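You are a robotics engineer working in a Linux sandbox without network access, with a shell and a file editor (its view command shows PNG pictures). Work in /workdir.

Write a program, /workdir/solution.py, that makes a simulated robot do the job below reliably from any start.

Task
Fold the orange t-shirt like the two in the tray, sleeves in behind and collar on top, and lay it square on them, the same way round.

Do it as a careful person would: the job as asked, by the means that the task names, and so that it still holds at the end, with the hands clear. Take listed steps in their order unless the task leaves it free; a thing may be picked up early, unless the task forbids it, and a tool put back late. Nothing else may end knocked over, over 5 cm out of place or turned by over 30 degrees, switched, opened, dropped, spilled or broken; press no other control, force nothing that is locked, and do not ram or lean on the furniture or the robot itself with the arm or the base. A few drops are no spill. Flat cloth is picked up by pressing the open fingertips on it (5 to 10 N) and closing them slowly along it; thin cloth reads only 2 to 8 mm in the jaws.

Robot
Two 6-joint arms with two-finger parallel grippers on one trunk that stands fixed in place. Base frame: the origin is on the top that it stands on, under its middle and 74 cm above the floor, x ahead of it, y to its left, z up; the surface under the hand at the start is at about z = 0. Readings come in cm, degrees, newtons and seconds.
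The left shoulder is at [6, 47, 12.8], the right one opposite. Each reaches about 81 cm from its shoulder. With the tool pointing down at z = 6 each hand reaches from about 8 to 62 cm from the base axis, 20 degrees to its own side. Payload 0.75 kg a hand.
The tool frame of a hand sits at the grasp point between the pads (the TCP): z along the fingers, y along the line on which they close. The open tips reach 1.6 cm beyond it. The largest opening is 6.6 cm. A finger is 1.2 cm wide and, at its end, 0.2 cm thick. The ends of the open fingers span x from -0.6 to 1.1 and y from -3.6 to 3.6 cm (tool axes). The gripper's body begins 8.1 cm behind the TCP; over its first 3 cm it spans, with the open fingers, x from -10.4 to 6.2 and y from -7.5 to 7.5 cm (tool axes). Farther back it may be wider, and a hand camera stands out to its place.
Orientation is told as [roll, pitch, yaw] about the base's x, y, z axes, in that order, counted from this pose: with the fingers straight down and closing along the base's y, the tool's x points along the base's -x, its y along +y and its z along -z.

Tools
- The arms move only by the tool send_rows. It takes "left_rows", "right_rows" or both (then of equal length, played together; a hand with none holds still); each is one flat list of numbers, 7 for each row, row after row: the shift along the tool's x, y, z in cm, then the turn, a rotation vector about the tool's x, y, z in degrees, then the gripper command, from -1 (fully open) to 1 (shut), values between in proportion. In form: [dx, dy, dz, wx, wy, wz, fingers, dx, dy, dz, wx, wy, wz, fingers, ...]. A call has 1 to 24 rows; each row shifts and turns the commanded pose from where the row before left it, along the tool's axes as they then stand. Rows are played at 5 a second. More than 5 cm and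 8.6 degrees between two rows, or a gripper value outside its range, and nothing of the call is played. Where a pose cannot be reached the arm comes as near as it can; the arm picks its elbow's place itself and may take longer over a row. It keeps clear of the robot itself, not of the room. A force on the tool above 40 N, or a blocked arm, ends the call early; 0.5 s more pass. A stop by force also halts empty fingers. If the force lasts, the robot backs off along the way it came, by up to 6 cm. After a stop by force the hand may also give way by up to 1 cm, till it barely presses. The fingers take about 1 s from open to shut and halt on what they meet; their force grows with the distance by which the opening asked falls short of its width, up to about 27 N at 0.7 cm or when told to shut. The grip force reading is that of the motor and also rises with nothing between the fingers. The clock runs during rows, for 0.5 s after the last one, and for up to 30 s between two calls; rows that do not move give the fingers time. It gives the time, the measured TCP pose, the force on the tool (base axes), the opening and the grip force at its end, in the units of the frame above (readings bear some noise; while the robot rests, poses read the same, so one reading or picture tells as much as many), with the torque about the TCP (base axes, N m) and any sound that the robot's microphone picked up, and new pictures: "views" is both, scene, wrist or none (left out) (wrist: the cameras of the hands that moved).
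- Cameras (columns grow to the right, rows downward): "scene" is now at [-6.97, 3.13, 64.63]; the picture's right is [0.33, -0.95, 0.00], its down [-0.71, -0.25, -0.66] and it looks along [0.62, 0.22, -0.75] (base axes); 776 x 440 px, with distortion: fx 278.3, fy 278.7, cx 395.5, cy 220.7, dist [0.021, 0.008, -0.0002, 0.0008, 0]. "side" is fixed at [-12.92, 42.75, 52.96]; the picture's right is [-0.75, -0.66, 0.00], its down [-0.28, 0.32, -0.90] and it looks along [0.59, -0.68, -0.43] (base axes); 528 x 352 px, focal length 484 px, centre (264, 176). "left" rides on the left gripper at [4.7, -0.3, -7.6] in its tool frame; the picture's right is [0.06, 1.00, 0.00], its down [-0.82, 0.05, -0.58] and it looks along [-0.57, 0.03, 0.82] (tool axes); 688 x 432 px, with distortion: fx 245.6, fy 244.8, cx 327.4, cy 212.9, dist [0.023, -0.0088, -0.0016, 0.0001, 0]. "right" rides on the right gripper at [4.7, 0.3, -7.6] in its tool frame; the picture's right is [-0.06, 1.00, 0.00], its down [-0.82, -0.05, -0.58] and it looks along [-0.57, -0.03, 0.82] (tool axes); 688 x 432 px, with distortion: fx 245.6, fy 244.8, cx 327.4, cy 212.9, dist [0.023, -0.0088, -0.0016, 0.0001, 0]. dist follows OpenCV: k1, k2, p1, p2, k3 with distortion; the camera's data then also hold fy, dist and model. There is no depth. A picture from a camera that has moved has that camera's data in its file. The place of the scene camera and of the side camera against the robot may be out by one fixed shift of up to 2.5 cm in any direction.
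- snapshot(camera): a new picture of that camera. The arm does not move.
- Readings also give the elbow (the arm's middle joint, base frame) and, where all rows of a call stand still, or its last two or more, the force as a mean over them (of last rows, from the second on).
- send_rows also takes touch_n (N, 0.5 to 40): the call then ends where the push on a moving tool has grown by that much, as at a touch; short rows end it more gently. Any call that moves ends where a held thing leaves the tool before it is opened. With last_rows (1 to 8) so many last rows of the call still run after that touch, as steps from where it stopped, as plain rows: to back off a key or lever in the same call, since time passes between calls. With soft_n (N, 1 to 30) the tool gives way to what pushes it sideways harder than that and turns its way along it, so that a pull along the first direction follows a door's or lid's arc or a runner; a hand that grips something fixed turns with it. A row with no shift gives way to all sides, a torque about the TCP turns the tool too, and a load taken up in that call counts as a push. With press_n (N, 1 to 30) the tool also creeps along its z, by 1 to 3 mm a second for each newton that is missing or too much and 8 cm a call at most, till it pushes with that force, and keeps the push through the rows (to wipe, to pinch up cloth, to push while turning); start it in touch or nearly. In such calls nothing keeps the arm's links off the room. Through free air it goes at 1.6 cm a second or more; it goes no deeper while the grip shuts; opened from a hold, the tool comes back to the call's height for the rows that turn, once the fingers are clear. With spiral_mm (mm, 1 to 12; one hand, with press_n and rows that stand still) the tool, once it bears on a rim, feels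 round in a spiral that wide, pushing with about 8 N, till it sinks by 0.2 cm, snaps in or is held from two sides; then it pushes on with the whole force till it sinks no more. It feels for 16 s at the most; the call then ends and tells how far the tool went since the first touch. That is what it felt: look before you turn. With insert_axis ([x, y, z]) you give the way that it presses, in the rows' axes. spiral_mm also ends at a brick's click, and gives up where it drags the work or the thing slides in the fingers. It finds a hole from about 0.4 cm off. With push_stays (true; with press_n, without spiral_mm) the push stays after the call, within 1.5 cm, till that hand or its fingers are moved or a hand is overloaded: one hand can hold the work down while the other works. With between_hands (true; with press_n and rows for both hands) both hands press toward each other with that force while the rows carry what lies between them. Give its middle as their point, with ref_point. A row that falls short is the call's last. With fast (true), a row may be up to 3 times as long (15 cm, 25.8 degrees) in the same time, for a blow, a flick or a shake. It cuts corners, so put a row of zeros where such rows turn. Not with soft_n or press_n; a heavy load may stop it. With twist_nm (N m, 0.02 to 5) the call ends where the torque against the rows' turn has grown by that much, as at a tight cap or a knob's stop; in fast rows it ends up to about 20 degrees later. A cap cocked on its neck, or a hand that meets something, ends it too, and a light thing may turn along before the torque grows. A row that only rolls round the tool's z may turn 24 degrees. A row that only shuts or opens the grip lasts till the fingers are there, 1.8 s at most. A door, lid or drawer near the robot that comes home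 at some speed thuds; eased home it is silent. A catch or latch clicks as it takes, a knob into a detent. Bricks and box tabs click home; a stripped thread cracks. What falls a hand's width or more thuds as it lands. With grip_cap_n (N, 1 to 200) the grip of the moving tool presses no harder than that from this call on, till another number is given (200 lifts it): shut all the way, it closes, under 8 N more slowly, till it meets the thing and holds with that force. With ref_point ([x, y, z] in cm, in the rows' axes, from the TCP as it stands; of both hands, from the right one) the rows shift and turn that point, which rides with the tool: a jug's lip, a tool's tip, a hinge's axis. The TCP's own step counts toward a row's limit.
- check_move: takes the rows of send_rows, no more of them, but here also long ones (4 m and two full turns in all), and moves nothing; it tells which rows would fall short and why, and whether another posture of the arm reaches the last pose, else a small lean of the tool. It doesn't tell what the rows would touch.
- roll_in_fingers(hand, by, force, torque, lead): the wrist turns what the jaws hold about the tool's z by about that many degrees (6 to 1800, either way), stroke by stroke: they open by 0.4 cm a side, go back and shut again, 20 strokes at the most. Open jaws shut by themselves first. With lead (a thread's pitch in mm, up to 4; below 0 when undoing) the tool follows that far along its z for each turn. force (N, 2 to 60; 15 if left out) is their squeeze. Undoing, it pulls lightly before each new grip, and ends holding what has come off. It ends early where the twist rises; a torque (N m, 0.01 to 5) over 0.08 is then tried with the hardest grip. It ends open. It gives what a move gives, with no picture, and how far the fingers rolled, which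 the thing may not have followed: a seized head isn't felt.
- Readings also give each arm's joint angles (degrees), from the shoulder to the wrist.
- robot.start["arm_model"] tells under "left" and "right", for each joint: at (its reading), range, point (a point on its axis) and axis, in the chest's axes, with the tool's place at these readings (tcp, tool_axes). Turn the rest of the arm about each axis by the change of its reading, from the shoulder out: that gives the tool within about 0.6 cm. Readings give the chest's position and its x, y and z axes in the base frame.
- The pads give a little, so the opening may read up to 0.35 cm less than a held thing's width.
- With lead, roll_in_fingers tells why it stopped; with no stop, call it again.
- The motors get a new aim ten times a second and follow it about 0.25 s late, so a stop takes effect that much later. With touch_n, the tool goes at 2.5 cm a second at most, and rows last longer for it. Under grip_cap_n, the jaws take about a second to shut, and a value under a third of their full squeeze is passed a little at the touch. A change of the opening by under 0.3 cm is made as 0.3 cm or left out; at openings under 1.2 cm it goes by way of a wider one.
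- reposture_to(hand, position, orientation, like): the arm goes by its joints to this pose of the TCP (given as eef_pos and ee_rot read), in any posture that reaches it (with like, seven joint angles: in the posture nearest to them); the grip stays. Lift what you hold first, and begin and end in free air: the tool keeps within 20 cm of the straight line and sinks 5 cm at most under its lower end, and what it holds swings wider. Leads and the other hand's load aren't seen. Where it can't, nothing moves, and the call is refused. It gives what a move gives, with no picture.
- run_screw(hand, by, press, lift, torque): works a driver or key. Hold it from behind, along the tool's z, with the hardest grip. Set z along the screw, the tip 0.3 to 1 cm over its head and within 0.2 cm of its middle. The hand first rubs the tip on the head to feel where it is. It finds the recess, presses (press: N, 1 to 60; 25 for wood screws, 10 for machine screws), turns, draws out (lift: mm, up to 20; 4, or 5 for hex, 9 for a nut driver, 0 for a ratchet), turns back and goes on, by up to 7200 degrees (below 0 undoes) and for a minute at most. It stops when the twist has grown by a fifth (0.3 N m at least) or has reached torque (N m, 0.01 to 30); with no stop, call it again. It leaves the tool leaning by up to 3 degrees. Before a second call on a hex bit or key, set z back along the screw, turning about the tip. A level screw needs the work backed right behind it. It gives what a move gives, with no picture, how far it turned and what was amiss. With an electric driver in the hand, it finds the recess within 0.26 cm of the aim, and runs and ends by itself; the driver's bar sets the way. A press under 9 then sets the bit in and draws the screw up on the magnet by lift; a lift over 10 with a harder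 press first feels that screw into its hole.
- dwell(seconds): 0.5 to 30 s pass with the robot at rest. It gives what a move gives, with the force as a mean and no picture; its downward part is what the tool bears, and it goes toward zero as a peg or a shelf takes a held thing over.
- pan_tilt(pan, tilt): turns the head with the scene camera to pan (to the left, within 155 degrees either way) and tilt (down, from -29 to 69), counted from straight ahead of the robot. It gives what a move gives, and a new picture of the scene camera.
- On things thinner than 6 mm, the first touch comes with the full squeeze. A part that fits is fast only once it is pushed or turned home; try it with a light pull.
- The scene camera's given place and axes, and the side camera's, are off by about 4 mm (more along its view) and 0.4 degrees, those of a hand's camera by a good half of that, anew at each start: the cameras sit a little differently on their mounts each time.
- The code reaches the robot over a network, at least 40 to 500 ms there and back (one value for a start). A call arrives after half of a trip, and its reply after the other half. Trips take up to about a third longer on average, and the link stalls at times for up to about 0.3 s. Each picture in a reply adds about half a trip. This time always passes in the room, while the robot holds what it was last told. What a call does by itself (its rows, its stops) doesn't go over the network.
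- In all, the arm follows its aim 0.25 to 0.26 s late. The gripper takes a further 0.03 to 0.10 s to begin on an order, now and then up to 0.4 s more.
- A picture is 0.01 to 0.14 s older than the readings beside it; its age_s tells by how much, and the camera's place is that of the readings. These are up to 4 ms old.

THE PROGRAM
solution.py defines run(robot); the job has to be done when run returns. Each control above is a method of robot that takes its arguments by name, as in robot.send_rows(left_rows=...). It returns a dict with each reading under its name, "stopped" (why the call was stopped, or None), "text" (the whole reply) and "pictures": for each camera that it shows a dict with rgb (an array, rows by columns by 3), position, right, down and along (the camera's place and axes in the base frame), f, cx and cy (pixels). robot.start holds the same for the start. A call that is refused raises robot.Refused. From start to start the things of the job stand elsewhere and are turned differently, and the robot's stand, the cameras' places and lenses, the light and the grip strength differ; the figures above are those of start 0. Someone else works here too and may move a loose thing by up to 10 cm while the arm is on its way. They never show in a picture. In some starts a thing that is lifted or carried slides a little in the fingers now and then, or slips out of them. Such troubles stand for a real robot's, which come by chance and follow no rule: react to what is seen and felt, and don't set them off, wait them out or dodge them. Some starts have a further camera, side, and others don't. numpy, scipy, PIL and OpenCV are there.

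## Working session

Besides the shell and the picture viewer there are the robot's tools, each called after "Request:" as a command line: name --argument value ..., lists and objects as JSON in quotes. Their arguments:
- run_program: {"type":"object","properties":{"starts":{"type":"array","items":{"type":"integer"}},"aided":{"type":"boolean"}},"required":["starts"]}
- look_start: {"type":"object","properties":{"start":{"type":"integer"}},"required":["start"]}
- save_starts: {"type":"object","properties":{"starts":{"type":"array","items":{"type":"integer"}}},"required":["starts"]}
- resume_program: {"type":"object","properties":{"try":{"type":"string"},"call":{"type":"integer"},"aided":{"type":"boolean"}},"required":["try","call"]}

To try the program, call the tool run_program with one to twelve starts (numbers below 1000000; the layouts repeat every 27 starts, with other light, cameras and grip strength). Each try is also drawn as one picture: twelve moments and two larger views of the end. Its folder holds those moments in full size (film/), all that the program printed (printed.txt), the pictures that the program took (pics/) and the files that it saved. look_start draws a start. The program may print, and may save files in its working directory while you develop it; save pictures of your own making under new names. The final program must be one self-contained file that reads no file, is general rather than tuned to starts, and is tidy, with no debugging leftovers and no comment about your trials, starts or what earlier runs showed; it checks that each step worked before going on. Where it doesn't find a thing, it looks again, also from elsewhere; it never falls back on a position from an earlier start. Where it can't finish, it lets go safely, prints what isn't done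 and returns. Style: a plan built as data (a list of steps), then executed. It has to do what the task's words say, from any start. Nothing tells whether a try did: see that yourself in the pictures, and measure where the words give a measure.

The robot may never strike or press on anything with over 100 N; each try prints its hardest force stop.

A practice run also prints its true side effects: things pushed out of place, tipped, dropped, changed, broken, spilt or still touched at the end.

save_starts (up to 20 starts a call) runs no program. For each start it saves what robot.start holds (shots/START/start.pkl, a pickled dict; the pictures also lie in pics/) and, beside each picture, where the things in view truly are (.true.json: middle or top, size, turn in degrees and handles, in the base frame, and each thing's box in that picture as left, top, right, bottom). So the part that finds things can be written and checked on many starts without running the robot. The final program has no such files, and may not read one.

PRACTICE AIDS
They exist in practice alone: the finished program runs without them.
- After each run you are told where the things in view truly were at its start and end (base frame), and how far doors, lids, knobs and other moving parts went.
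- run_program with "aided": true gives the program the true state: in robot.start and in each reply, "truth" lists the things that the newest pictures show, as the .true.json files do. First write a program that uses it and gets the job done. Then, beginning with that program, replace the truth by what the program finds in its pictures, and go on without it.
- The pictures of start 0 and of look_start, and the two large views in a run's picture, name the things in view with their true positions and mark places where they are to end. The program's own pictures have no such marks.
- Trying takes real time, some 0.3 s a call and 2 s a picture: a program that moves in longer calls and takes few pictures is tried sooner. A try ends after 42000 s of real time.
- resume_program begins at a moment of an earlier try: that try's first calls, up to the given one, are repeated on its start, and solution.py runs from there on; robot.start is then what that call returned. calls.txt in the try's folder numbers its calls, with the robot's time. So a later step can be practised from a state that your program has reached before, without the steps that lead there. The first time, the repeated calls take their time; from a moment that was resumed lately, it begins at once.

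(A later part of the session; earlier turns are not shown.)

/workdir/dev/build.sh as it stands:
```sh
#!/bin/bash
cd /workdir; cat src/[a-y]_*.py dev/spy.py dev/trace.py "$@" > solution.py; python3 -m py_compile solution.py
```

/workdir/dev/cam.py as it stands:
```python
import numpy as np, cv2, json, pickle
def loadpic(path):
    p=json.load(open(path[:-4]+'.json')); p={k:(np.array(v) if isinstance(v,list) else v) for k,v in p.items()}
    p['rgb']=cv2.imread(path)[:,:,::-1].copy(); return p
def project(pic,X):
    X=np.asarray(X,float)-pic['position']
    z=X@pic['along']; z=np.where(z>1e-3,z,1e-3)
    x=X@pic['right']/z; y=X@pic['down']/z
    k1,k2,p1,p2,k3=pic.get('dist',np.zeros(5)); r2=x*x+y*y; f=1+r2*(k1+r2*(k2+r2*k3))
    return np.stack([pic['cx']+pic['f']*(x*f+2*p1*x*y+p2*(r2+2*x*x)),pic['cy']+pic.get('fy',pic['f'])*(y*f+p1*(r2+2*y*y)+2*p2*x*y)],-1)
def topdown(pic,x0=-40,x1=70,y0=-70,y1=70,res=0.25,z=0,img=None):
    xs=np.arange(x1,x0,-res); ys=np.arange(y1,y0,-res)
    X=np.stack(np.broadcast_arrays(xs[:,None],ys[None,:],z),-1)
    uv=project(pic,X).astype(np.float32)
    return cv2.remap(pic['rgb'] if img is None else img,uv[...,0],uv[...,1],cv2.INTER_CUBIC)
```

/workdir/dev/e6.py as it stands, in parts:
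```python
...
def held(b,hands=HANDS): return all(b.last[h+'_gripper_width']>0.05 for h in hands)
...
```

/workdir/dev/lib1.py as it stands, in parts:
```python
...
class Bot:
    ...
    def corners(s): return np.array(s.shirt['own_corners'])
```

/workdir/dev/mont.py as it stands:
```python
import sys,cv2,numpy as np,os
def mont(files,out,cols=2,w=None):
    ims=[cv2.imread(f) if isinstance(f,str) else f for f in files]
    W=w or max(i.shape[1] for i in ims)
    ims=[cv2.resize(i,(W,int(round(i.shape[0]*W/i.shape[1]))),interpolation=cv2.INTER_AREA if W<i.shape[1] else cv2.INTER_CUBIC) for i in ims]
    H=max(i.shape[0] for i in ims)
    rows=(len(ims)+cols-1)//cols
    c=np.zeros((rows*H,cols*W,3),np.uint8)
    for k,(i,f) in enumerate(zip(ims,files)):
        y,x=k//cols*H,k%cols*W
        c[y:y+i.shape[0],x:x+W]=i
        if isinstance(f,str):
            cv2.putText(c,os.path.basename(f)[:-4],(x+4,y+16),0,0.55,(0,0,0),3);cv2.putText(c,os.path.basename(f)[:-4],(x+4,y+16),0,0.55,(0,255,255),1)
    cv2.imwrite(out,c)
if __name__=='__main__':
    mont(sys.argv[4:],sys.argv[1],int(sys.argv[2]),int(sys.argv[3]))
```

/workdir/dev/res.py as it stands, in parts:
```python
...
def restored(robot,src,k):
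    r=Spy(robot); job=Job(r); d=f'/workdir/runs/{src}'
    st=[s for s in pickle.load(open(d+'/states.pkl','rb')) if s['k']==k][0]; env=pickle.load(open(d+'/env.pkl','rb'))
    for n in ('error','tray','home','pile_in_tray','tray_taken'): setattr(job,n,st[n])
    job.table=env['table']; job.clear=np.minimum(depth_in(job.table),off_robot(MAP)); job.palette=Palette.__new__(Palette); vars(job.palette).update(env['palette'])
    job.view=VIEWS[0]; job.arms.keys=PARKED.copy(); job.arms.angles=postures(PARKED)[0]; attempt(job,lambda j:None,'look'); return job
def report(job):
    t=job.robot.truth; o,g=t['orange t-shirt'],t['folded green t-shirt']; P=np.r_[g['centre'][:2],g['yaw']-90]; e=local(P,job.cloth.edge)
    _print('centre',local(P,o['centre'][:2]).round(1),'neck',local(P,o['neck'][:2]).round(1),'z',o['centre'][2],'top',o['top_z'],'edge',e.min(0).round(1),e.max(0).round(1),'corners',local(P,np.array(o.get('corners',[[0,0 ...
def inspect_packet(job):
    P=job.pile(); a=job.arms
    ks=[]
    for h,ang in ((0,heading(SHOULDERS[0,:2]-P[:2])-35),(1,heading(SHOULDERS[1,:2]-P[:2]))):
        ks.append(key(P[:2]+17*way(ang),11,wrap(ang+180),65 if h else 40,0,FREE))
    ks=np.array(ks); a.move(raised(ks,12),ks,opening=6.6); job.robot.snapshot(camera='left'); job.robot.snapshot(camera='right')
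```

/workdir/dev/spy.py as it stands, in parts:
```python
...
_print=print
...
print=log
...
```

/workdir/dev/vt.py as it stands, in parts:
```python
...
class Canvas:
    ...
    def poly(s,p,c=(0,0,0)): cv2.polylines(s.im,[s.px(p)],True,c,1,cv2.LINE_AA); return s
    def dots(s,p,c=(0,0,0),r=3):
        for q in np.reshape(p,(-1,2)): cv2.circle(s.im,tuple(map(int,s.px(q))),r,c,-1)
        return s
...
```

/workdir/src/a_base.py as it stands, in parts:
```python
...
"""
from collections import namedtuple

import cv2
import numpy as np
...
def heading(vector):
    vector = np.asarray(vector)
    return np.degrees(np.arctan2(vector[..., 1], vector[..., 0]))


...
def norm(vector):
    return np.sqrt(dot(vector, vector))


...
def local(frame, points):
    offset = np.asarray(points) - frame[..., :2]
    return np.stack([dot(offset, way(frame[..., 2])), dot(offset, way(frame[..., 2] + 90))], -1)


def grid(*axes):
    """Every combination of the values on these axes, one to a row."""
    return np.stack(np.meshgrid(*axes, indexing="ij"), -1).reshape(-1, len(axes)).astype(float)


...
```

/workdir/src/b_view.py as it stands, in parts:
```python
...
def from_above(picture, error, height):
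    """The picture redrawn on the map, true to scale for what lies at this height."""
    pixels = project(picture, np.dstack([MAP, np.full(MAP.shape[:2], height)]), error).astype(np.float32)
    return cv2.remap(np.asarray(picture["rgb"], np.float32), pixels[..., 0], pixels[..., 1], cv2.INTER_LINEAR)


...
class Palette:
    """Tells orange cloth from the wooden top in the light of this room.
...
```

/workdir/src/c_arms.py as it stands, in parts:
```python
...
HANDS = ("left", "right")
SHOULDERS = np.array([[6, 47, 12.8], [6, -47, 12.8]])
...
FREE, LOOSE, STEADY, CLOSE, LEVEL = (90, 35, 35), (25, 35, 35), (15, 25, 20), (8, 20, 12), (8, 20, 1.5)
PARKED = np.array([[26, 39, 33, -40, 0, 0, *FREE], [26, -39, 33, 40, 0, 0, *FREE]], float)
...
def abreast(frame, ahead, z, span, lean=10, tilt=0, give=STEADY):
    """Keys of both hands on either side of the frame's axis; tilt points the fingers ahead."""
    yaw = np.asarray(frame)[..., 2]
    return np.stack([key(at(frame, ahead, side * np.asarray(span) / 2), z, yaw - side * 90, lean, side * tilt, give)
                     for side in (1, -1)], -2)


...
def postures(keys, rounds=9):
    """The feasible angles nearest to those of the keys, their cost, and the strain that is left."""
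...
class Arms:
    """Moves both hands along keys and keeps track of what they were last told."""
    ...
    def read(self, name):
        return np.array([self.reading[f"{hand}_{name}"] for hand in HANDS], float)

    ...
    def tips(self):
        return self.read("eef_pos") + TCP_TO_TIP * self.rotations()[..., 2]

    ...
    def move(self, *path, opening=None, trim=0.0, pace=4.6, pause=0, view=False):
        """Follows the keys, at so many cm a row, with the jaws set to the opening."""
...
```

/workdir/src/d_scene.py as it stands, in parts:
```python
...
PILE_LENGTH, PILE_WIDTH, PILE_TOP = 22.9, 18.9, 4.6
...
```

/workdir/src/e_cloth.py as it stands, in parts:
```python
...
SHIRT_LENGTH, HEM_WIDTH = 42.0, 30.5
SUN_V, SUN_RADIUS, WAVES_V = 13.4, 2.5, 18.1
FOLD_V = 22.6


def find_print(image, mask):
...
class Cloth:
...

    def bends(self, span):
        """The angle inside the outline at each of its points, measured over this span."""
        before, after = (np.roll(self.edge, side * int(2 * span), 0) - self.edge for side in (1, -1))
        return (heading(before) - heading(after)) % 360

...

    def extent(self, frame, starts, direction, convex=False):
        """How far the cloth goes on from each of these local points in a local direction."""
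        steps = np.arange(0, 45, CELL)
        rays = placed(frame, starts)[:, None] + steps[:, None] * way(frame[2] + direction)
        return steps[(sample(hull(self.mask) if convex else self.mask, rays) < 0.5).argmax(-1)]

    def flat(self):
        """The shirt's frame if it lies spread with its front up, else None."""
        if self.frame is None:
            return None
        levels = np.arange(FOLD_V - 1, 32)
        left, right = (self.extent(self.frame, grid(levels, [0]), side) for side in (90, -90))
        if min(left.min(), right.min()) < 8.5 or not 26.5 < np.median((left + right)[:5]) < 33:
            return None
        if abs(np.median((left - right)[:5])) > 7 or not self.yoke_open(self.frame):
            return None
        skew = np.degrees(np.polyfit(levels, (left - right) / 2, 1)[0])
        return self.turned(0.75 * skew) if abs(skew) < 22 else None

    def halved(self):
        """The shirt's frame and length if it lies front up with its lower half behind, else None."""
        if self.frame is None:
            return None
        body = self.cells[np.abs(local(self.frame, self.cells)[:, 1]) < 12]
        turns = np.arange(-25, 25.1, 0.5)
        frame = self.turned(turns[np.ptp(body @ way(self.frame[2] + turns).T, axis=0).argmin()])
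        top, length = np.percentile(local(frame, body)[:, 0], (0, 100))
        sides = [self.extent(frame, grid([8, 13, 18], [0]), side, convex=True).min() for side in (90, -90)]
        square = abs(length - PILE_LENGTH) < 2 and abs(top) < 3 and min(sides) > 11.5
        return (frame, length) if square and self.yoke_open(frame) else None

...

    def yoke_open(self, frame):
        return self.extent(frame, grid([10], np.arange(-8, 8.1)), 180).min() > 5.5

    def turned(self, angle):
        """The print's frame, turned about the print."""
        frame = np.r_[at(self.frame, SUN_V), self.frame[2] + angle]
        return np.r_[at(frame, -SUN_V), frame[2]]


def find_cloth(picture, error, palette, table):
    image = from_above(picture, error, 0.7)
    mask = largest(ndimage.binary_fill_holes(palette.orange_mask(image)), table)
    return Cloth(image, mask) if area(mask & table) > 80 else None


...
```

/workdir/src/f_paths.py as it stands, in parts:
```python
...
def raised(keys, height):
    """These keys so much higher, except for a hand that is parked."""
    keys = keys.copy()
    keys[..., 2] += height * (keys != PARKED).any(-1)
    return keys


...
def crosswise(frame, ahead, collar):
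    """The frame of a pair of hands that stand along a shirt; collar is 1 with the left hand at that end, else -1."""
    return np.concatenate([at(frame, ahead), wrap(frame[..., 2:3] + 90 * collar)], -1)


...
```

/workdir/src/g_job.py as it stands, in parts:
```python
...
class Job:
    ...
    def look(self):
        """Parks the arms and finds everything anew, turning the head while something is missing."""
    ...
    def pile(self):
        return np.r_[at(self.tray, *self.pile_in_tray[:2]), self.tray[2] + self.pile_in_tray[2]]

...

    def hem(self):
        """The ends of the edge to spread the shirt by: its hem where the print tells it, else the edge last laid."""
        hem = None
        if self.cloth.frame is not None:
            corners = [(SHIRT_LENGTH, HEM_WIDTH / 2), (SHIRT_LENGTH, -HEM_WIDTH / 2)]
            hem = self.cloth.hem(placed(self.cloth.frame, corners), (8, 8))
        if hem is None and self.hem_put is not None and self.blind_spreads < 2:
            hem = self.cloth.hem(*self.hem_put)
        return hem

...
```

Request:
resume_program --try "runs/025_start4" --call 67 --aided true

```text
start 4: the program ran to its end; ended at 202 s after 15 calls; force stops 2, the hardest at 52 N; side effects: wash tray was pushed out of place; picture: runs/026_start4/film.png
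truly, at the start (base frame, cm): orange t-shirt middle [32.2, 1.9, 3.4], its own corners (two of the hem, then the upper outer ends) [[34.0, 6.6, 0.1], [33.9, -0.1, 0.1], [35.1, -7.1, 0.1], [28.4, 8.9, 0.1]], the middle of its top edge [33.4, -1.2, 6.2], 18% lying open; folded green t-shirt middle [33.0, 36.9, 3.5], turned 100.0 degrees; folded blue t-shirt middle [31.9, 35.8, 1.4], turned 98.0 degrees; ironing tray middle [33.7, 36.6, 0.7], turned 99.0 degrees
truly, at the end (base frame, cm): orange t-shirt middle [28.1, 22.9, 6.1], its own corners (two of the hem, then the upper outer ends) [[24.9, 17.4, 4.7], [18.8, 22.0, 5.1], [26.6, 21.1, 6.3], [24.5, 22.0, 4.7]], the middle of its top edge [21.2, 13.4, 4.7], 29% lying open; folded green t-shirt middle [27.4, 22.6, 3.5], turned 150.0 degrees; folded blue t-shirt middle [27.7, 21.7, 1.4], turned 147.0 degrees; ironing tray middle [28.2, 23.0, 0.7], turned 148.0 degrees
centre [ 0.6 -0.5] neck [-11.1   0.8] z 6.1 top 10.1 edge [-12.9 -11.6] [13.8 10.1] corners [[10.0, -8.2], [9.5, 8.5], [-9.6, 9.1], [-10.9, -8.9]]
```

```bash
cd /workdir; ls runs/026_start4 | tr '\n' ' '; cut -c1-170 runs/026_start4/log.txt | tail -12; python3 - <<'E'
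import sys,glob,cv2
sys.path.insert(0,'dev'); from mont import mont
fs=sorted(glob.glob('runs/026_start4/v*png'))[2:]
ims=[cv2.imread(f)[20:290,130:560] if 'scene' in f else cv2.imread(f) for f in fs]
mont(ims,'tmp/m.png',3,520)
E
```

```text
calls.txt env.pkl film film.png log.txt pics printed.txt rec.pkl solution.py states.pkl v001_attempt.look_scene.json v001_attempt.look_scene.png v002_fold_sides.pinch_scene.json v002_fold_sides.pinch_scene.png v006_attempt.fold_sides_scene.json v006_attempt.fold_sides_scene.png v007_attempt.fold_sides_scene.json v007_attempt.fold_sides_scene.png v009_attempt.fold_sides_scene.json v009_attempt.fold_sides_scene.png v012_attempt.look_scene.json v012_attempt.look_scene.png v014_inspect_packet_left.json v014_inspect_packet_left.png v015_inspect_packet_right.json v015_inspect_packet_right.png 5 pinch.shut t=177.9 |l 26.8,-2.6,0.2 F16 w0.59 |r 16.8,-12.0,0.5 F21 w0.78
6 attempt.fold_sides t=183.2 |l 29.2,31.9,39.4 F7 w0.58 |r 21.4,19.2,39.4 F-4 w0.71
7 attempt.fold_sides t=186.2 |l 42.1,25.0,22.7 F-4 w0.58 |r 34.9,11.2,23.1 F-5 w0.71
8 attempt.fold_sides t=189.1 |l 27.1,33.1,7.3 F-0 w0.56 |r 19.8,19.9,7.4 F3 w0.7
9 attempt.fold_sides t=189.9 |l 27.3,33.4,7.3 F2 w0.56 |r 19.8,20.1,7.3 F2 w0.7
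10 fold_sides.release t=191.5 |l 27.4,33.4,7.3 F1 w2.36 |r 19.7,20.1,7.1 F2 w2.4
11 fold_sides.release t=193.0 |l 24.1,35.6,15.5 F-5 w2.36 |r 16.1,22.1,13.0 F-0 w2.4
12 attempt.look t=196.9
   area 493 frame [23.0, 11.6, 62.2] hem None flat None halved None tray [28.1, 23.1, 58.2] laid True
13 inspect_packet t=202.0 cpu=0.8 |l 25.3,39.5,11.6 F5 w6.6 |r 22.5,6.6,12.0 F3 w6.58
14 inspect_packet t=None
15 inspect_packet t=None
```

View /workdir/tmp/m.png

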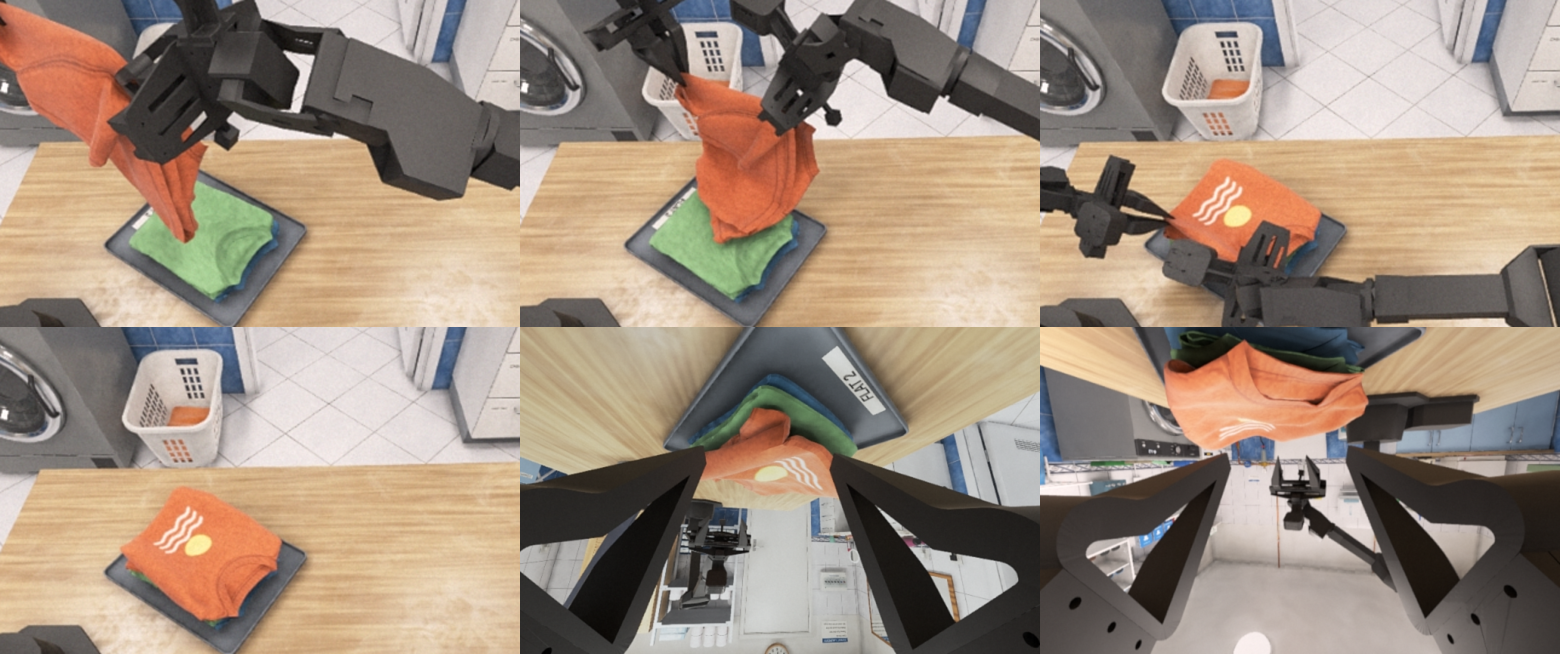

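```bash
cd /workdir; python3 - <<'E'
import pickle
for s in (4,5,7):
    print(s,[(st['k'],st['act'][:6],st['truth']['orange t-shirt']['top_z'],st['truth']['orange t-shirt']['centre'][2]) for st in pickle.load(open(f'runs/025_start{s}/states.pkl','rb'))][2:])
E
grep -A3 '\[strip\]\|\[packet\]' runs/011_start19/log.txt | grep -o 'open.*' | tr '\n' ';'
cat > tmp/x.py <<'E'
def run(robot):
    job=restored(robot,'026_start4',12); report(job); a=job.arms; P=job.pile()
    G=crosswise(P,0.5,-1); a.move(abreast(G,6,16,17,22,0,CLOSE),opening=3.5)
    for ahead in (6,-6):
        k=abreast(G,ahead,PILE_TOP+1.2,17,22,0,CLOSE)
        a.move(raised(k,7),k,pace=2.5,pause=3,view=True); _print('pressed',job.robot.truth['orange t-shirt']['top_z'],job.robot.truth['orange t-shirt']['centre'][2],a.read('wrist_force')[:,2],a.tips()[:,2].round(1))
        a.move(raised(k,7))
    job.look(); report(job); inspect_packet(job)
E
dev/build.sh dev/res.py tmp/x.py
```

```text
4 [(19, 'trail_', 5.2, 1.7), (26, 'spread', 4.9, 1.6), (33, 'spread', 4.8, 1.6), (43, 'spread', 3.6, 0.6), (52, 'spread', 2.8, 0.5), (60, 'fold_h', 2.7, 0.8), (67, 'draw_t', 2.7, 0.8), (78, 'fold_s', 9.8, 6.0), (85, 'make_r', 9.8, 6.0), (93, 'trail_', 6.0, 1.9)]
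5 [(18, 'trail_', 5.1, 1.6), (27, 'spread', 3.3, 0.7), (38, 'spread', 3.2, 0.5), (49, 'spread', 2.6, 0.5), (60, 'spread', 2.7, 0.5), (73, 'spread', 2.5, 0.5), (84, 'spread', 2.5, 0.4)]
7 [(19, 'trail_', 5.3, 1.9), (29, 'spread', 4.9, 0.7), (39, 'spread', 4.6, 0.7), (47, 'trail_', 4.9, 1.3), (57, 'spread', 3.8, 0.6), (68, 'fold_h', 4.8, 1.1), (75, 'draw_t', 4.8, 1.1), (87, 'fold_s', 10.1, 6.2)]
open 0.49 top 4.1;open 0.34 top 4.2;
```

Request:
resume_program --try "runs/026_start4" --call 79 --aided true

```text
start 4: the program ran to its end; ended at 218 s after 10 calls; force stops 0; side effects: wash tray was pushed out of place; picture: runs/027_start4/film.png
truly, at the start (base frame, cm): orange t-shirt middle [32.2, 1.9, 3.4], its own corners (two of the hem, then the upper outer ends) [[34.0, 6.6, 0.1], [33.9, -0.1, 0.1], [35.1, -7.1, 0.1], [28.4, 8.9, 0.1]], the middle of its top edge [33.4, -1.2, 6.2], 18% lying open; folded green t-shirt middle [33.0, 36.9, 3.5], turned 100.0 degrees; folded blue t-shirt middle [31.9, 35.8, 1.4], turned 98.0 degrees; ironing tray middle [33.7, 36.6, 0.7], turned 99.0 degrees
truly, at the end (base frame, cm): orange t-shirt middle [28.1, 22.9, 6.0], its own corners (two of the hem, then the upper outer ends) [[24.9, 17.4, 4.7], [18.8, 22.0, 5.1], [26.6, 21.1, 6.3], [24.5, 22.0, 4.7]], the middle of its top edge [21.1, 13.3, 4.7], 29% lying open; folded green t-shirt middle [27.4, 22.6, 3.5], turned 150.0 degrees; folded blue t-shirt middle [27.7, 21.7, 1.4], turned 147.0 degrees; ironing tray middle [28.2, 23.0, 0.7], turned 148.0 degrees
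centre [ 0.6 -0.5] neck [-11.1   0.8] z 6.1 top 10.1 edge [-12.9 -11.5] [13.9 10.1] corners [[10.0, -8.2], [9.5, 8.5], [-9.6, 9.1], [-10.9, -8.9]]
pressed 8.6 5.9 [4.2 3.8] [6.2 6.7]
pressed 8.9 5.9 [3.2 1.8] [6.3 6.4]
centre [ 0.6 -0.5] neck [-11.2   0.8] z 6.0 top 8.9 edge [-13.  -11.4] [12.5 10.3] corners [[8.9, -8.8], [11.2, 6.4], [-9.6, 9.2], [-11.0, -8.9]]
```

```bash
cd /workdir; python3 - <<'E'
import sys,glob,cv2
sys.path.insert(0,'dev'); from mont import mont
fs=sorted(glob.glob('runs/027_start4/v*png'))[-3:]
ims=[cv2.imread(f)[110:290,170:457] if 'scene' in f else cv2.imread(f)[::-1,::-1][216:,170:515] for f in fs]
mont(ims,'tmp/m.png',3,520)
E
ls runs/027_start4/film
```

```text
00_166s.png
01_176s.png
02_176s.png
03_186s.png
04_197s.png
05_198s.png
06_198s.png
07_204s.png
08_208s.png
09_213s.png
10_213s.png
11_218s.png
```

View /workdir/tmp/m.png

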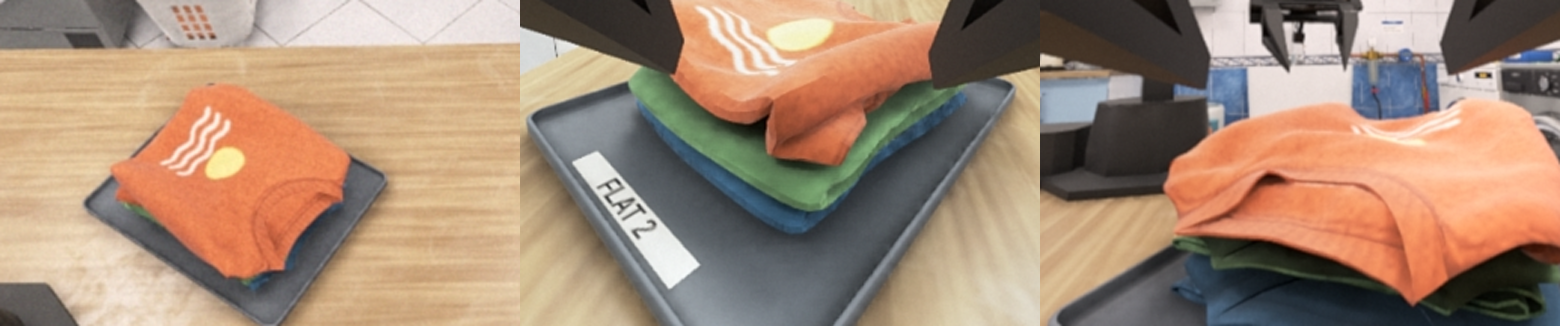

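```bash
cd /workdir; cat > tmp/r.py <<'E'
exec(open('dev/vt.py').read())
print('parked wants',postures(PARKED)[0].round(1).tolist())
class R: pass
def pose(r):
    o=R(); o.start=r; a=Arms(o); return np.c_[a.keys[:,:3]-PARKED[:,:3],a.angles-postures(PARKED)[0]].round(1)
for s,ks in ((7,(57,68,75)),(10,(24,36)),(12,(10,14,18)),(4,(19,26,33)),(16,(10,16))):
    for k,tag,r in pickle.load(open(f'runs/025_start{s}/rec.pkl','rb')):
        if k in ks: print(s,k,pose(r).tolist())
out=[]
for d in glob.glob('runs/025_*'):
    rec=pickle.load(open(d+'/rec.pkl','rb'))
    for i,(k,tag,r) in enumerate(rec):
        if tag.endswith('.pinch') and not rec[i-1][1].endswith('.pinch'):
            j=i
            while j+1<len(rec) and 'pinch' in rec[j+1][1]: j+=1
            for h,hand in enumerate(HANDS):
                z=[pose(x[2])[h,2]+33 for x in rec[i:j+1]]; F=[x[2][hand+'_wrist_force'][2] for x in rec[i:j+1]]
                if z[0]<6 and j>i: out.append((round(norm(np.array(r[hand+'_eef_pos'][:2])-SHOULDERS[h,:2])),f'{z[0]-3:.1f}:'+' '.join(f'{a:.1f}/{b:.0f}' for a,b in zip(z[1:],F[1:]))))
print(' | '.join(f'r{a} {b}' for a,b in sorted(out)[::2]))
E
python3 tmp/r.py
```

```text
parked wants [[-40.0, 0.0, 0.0], [40.0, 0.0, 0.0]]
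7 57 [[-0.1, 0.1, -0.0, -0.2, 0.7, -0.1], [-0.2, -0.3, -0.1, 0.1, 0.9, 0.5]]
7 68 [[-0.2, 0.4, -0.6, 0.2, 0.3, -1.3], [-0.6, -0.3, 0.2, 0.5, 1.0, -0.1]]
7 75 [[-0.4, 0.6, -0.5, -0.1, 0.6, -1.1], [-0.6, -0.3, 0.3, -0.1, 0.9, 0.0]]
10 24 [[-0.4, -0.1, -0.2, -0.1, 0.4, 0.5], [-0.1, 0.2, -0.6, 0.6, -0.7, 0.0]]
10 36 [[0.6, -0.2, -0.2, -0.1, 0.3, 0.3], [-0.1, 0.2, -0.7, 0.3, -0.8, -0.1]]
12 10 [[0.1, 0.0, -0.0, 0.1, 0.4, -0.6], [0.1, 0.2, -0.5, 0.1, -0.6, 0.7]]
12 14 [[0.1, 0.1, -0.0, -0.2, -0.2, -0.3], [0.4, 0.2, -1.1, -0.1, -2.0, 1.0]]
12 18 [[-0.1, -0.1, 0.0, 0.1, -0.0, 0.2], [0.4, 0.3, -1.3, -0.0, -1.7, 1.1]]
4 19 [[0.2, 0.2, -0.5, 0.0, -0.5, -1.0], [0.2, 0.1, -0.6, 0.1, -0.6, 0.6]]
4 26 [[-0.4, 0.1, -0.1, -0.5, 0.6, -0.2], [-0.2, -0.1, -0.5, 0.2, -0.0, 1.1]]
4 33 [[-0.2, -0.3, 0.0, -0.9, -0.8, -0.1], [-0.3, -0.1, -0.5, 0.3, -0.0, 1.3]]
16 10 [[0.2, 0.0, -0.6, -0.2, -0.2, -0.7], [0.1, -0.1, -0.1, -0.3, 0.1, 0.9]]
16 16 [[0.3, -0.0, -0.2, -0.1, -0.5, -0.3], [-0.0, -0.0, -0.3, 0.5, 0.4, 0.5]]
r27 0.7:0.1/13 0.1/11 | r28 0.7:0.2/10 0.1/11 0.1/15 | r29 0.3:0.3/28 0.4/24 | r29 0.8:0.3/16 0.3/12 | r30 0.8:0.2/4 0.1/21 0.1/19 | r30 1.1:0.4/4 0.1/22 0.1/24 | r31 0.7:0.4/13 0.4/10 | r32 0.7:0.1/4 0.0/36 0.0/6 | r32 0.9:0.3/5 0.2/19 0.2/17 | r33 0.8:0.2/4 0.0/16 0.1/20 | r33 0.9:0.3/4 0.2/29 0.2/23 | r33 1.1:0.4/18 0.4/19 0.2/14 | r34 0.8:0.3/12 0.3/12 0.2/8 | r34 1.2:0.5/4 0.0/16 0.0/19 | r35 0.6:0.2/6 0.1/17 0.1/17 | r35 0.7:0.2/9 0.1/8 | r36 0.7:0.3/11 0.3/10 | r36 0.9:0.4/8 0.3/19 0.4/16 | r36 1.0:0.5/9 0.5/24 0.5/20 | r37 0.2:0.7/24 0.7/18 | r37 0.3:0.9/30 0.8/20 | r37 0.7:0.2/7 0.1/20 0.1/15 | r37 0.8:0.7/13 0.7/22 0.7/21 0.7/20 | r39 0.6:0.3/17 0.3/10 | r40 0.5:0.7/15 0.7/19 0.8/16 | r40 0.6:0.1/10 0.0/5 | r40 1.0:0.4/10 0.4/10 0.3/9 | r41 0.8:0.3/11 0.3/6 | r42 0.8:0.5/14 0.5/15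 | r42 0.9:0.3/10 0.3/11 0.3/14 | r43 0.7:0.3/6 0.2/14 0.2/5 | r43 0.8:0.2/7 0.2/16 0.2/16 | r44 0.2:0.5/16 0.5/14 | r44 0.5:0.7/20 0.6/15 | r44 1.1:0.6/4 0.4/12 0.4/11 | r45 0.8:0.2/7 0.2/11 0.1/12 | r46 0.4:0.0/4 0.0/13 -0.1/11 | r46 0.8:0.5/7 0.4/11 0.3/12 | r46 1.1:0.4/4 0.2/14 0.2/13 | r47 0.9:0.6/10 0.5/9 | r49 0.9:0.3/3 0.2/17 0.2/16 | r50 0.7:0.2/8 0.2/14 0.2/10 | r50 0.9:0.3/2 0.2/14 0.1/11 | r51 0.7:0.3/9 0.3/17 0.3/13 | r52 0.8:0.3/7 0.3/17 0.3/16 0.3/16 0.3/14 | r53 0.3:0.4/16 0.5/13 | r56 -0.1:0.2/8 0.2/11 0.2/11 | r56 1.0:0.3/3 0.2/16 0.2/15 | r57 0.7:0.2/7 0.2/11 0.2/11 | r60 0.3:0.2/10 0.2/4 | r71 0.5:0.9/9 0.9/9 0.9/9 0.9/11 0.8/10 | r72 0.3:0.9/6 0.9/10 0.8/10
```

```bash
cd /workdir; python3 - <<'E'
p='src/e_cloth.py'; s=open(p).read()
a=s.index('    def bends(self'); b=s.index('    def extent(self')
s=s[:a]+'''    def corners(self):
        """Where along the outline it has corners, and the angles inside them."""
        before, after = (np.roll(self.edge, shift, 0) - self.edge for shift in (8, -8))
        angles = (heading(before) - heading(after)) % 360
        places = np.flatnonzero((angles == ndimage.minimum_filter1d(angles, 11, mode="wrap")) & (angles < 140))
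        return places, angles[places]

    def inside(self, point, radius=3.8):
        """The middle of the cloth that lies within this radius of a point of its edge."""
        return self.cells[norm(self.cells - point) < radius].mean(0)

    def hem(self):
        """The two ends of the hem, a straight edge between two parallel sides; None if it doesn't lie open."""
        places = self.corners()[0]
        best, least = None, 4.0
        for first, last in grid(places, places).astype(int):
            stretch = np.roll(self.edge, -first, 0)[:(last - first) % len(self.edge) + 1]
            ends = stretch[[0, -1]]
            width, inward = norm(ends[1] - ends[0]), np.r_[ends.mean(0), heading(ends[1] - ends[0]) + 90]
            if not 23 < width < 35 or (self.frame is not None and local(self.frame, inward[:2])[0] < 31):
                continue
            bow = np.abs(local(inward, stretch)[:, 0]).mean()
            starts = grid((4, 8, 12, 15), [0])
            widths = self.extent(inward, starts, 90) + self.extent(inward, starts, -90)
            fault = ((width - HEM_WIDTH) / 4) ** 2 + (bow / 1.1) ** 2 + np.mean(((widths - HEM_WIDTH) / 3.5) ** 2)
            if self.frame is not None:
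                fault /= 2
            if fault < least:
                best, least = ends, fault
        return best

'''+s[b:]
a=s.index('    def flat(self'); b=s.index('    def halved(self')
s=s[:a]+'''    def flat(self, tolerance):
        """The shirt's frame if it lies front up with its outline true within the tolerance, else None."""
        if self.frame is None:
            return None
        frame, levels = self.frame, np.arange(24, 35)
        for _ in range(3):
            left, right = (self.extent(frame, grid(levels, [0]), side) for side in (90, -90))
            slope, offset = np.polyfit(levels - SUN_V, (left - right) / 2, 1)
            frame = self.turned(frame[2] - self.frame[2] + np.degrees(np.clip(slope, -0.3, 0.3)))
        sleeves = [self.extent(frame, grid([9, 12, 15], [0]), side).max() for side in (90, -90)]
        length = 20 + self.extent(frame, grid([20], [-11, 11]), 0).min()
        flaws = (HEM_WIDTH - 0.7 - (left + right).min(), (left + right).max() - HEM_WIDTH - 2, abs(offset) - 0.5,
                 (SHIRT_LENGTH - 2 - length) / 2, (19 - min(sleeves)) / 2, self.yoke_flaw(frame))
        DEBUG[:] = flaws
        return frame if max(flaws) < tolerance else None

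'''+s[b:]
a=s.index('    def yoke_open(self'); b=s.index('    def turned(self')
s=s[:a]+'''    def yoke_flaw(self, frame):
        """By how much the collar and the shoulders fall short of their outline."""
        across = np.arange(-10, 10.1)
        top = np.interp(np.abs(across), (0, 5.6, 14.8), (1.2, 0.5, 4))
        return (10 - self.extent(frame, grid([10], across), 180) - top).max() - 1

'''+s[b:]
s=s.replace("and self.yoke_open(frame) else","and self.yoke_flaw(frame) < 2 else")
s=s.replace("FOLD_V = 22.6\n","FOLD_V = 22.6\nDEBUG = []\n")
s=s.replace('''    def hem(self):''','''    def corner_pairs(self, held):
        """Pairs of corners to hang the shirt from, each with a penalty.

        Sharp corners far apart along one side serve best, and better than those that were last held.
        """
        places, angles = self.corners()
        points = self.edge[places]
        stale = norm(points[:, None] - held).min(-1, initial=99) < 7
        for pair in map(list, combinations(range(len(points)), 2)):
            gap = points[pair[1]] - points[pair[0]]
            share = np.mean(local(np.r_[points[pair[0]], heading(gap)], self.cells)[:, 1] > 0)
            penalty = (angles[pair].sum() / 20 + (0, 3, 30)[stale[pair].sum()] + 12 * min(share, 1 - share)
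                       + max(28 - norm(gap * (0.8, 1)), 0))
            yield penalty, points[pair]

    def hem(self):''')
open(p,'w').write(s)
p='src/a_base.py'; s=open(p).read()
s=s.replace("from collections import namedtuple\n","from collections import namedtuple\nfrom itertools import combinations\n")
open(p,'w').write(s)
E
cat >> dev/vt.py <<'E'
def states(run,starts=None):
    ds=[f'/workdir/runs/{run}_start{s}' for s in starts] if starts else sorted(glob.glob(f'/workdir/runs/{run}_start*'),key=lambda d:int(d.split('start')[1]))
    for d in ds:
        if not os.path.exists(d+'/env.pkl'): continue
        env=pickle.load(open(d+'/env.pkl','rb')); pal=Palette.__new__(Palette); vars(pal).update(env['palette'])
        for st in pickle.load(open(d+'/states.pkl','rb')):
            f=glob.glob(f"{d}/v{st['k']:03d}_*scene.png")
            if f: yield dict(st,f=f[0],pal=pal,table=env['table'],s=int(d.split('start')[1]),id=f"{d.split('start')[1]}:{st['k']}",dir=d)
def truedots(c,st):
    t=st['truth'].get('orange t-shirt')
    if t and 'own_corners' in t: k=np.array(t['own_corners'])[:,:2]; c.dots(k[:2],(255,0,0),2).dots(k[2:],(0,130,0),2).dots(t['neck'][:2],(0,0,0),2)
    return c
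E
cat > tmp/v.py <<'E'
exec(open('dev/vt.py').read())
ims=[]; last=None
for st in states('025'):
    if st['act'] not in ('spread','search') or 'edge' not in st: continue
    c0=np.array(st['truth']['orange t-shirt']['centre'])
    if last is not None and norm(c0-last)<0.6 and st['s']!=5: continue
    last=c0; p=loadpic(st['f']); c=find_cloth(p,st['error'],st['pal'],st['table']); DEBUG.clear(); fl=c.flat(1)
    if DEBUG: print(st['id'],np.round(DEBUG,1))
    if st['s']==5 and st['k']>40: continue
    x,y=c.middle; r=15 if st['act']=='search' else 29
    cv=Canvas(from_above(p,st['error'],.7),x-r,x+r,y-r,y+r,80/r,st['id']); h=c.hem()
    if h is not None: cv.poly(h,(255,255,255))
    else:
        pr=sorted(c.corner_pairs(st['far_from'] if st['far_from'] is not None else np.zeros((0,2))),key=lambda x:x[0])
        if pr: cv.poly(pr[0][1],(0,0,0))
    ims.append(truedots(cv,st).im[:160,:160])
mont(ims,'tmp/m.png',10)
E
python3 tmp/v.py
```

```text
0:35 [11.3 -7.5  0.6  7.6  0.9 -0.8]
2:73 [-0.2 -0.8  0.2  1.9 -1.6 -0.2]
4:43 [-2.2  0.  -0.4 -1.2  1.6  3. ]
4:52 [-2.4  0.5 -0.3 -1.2 -0.4 -0.3]
5:27 [-0.2 -1.2  0.7 -1.6  1.5  4.1]
5:38 [-2.2  0.8 -0.4 -1.6 -1.  -0.2]
5:49 [-2.9  0.8 -0.4 -1.8 -1.  -0.5]
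5:60 [-2.7  0.8 -0.3 -1.9 -0.9 -0.4]
5:73 [-2.7  0.5 -0.4 -1.9 -1.  -0.2]
5:84 [-2.9  0.5 -0.3 -1.8 -1.1 -0.5]
7:57 [ 0.8 -3.   0.  -0.6  1.8  0.8]
```

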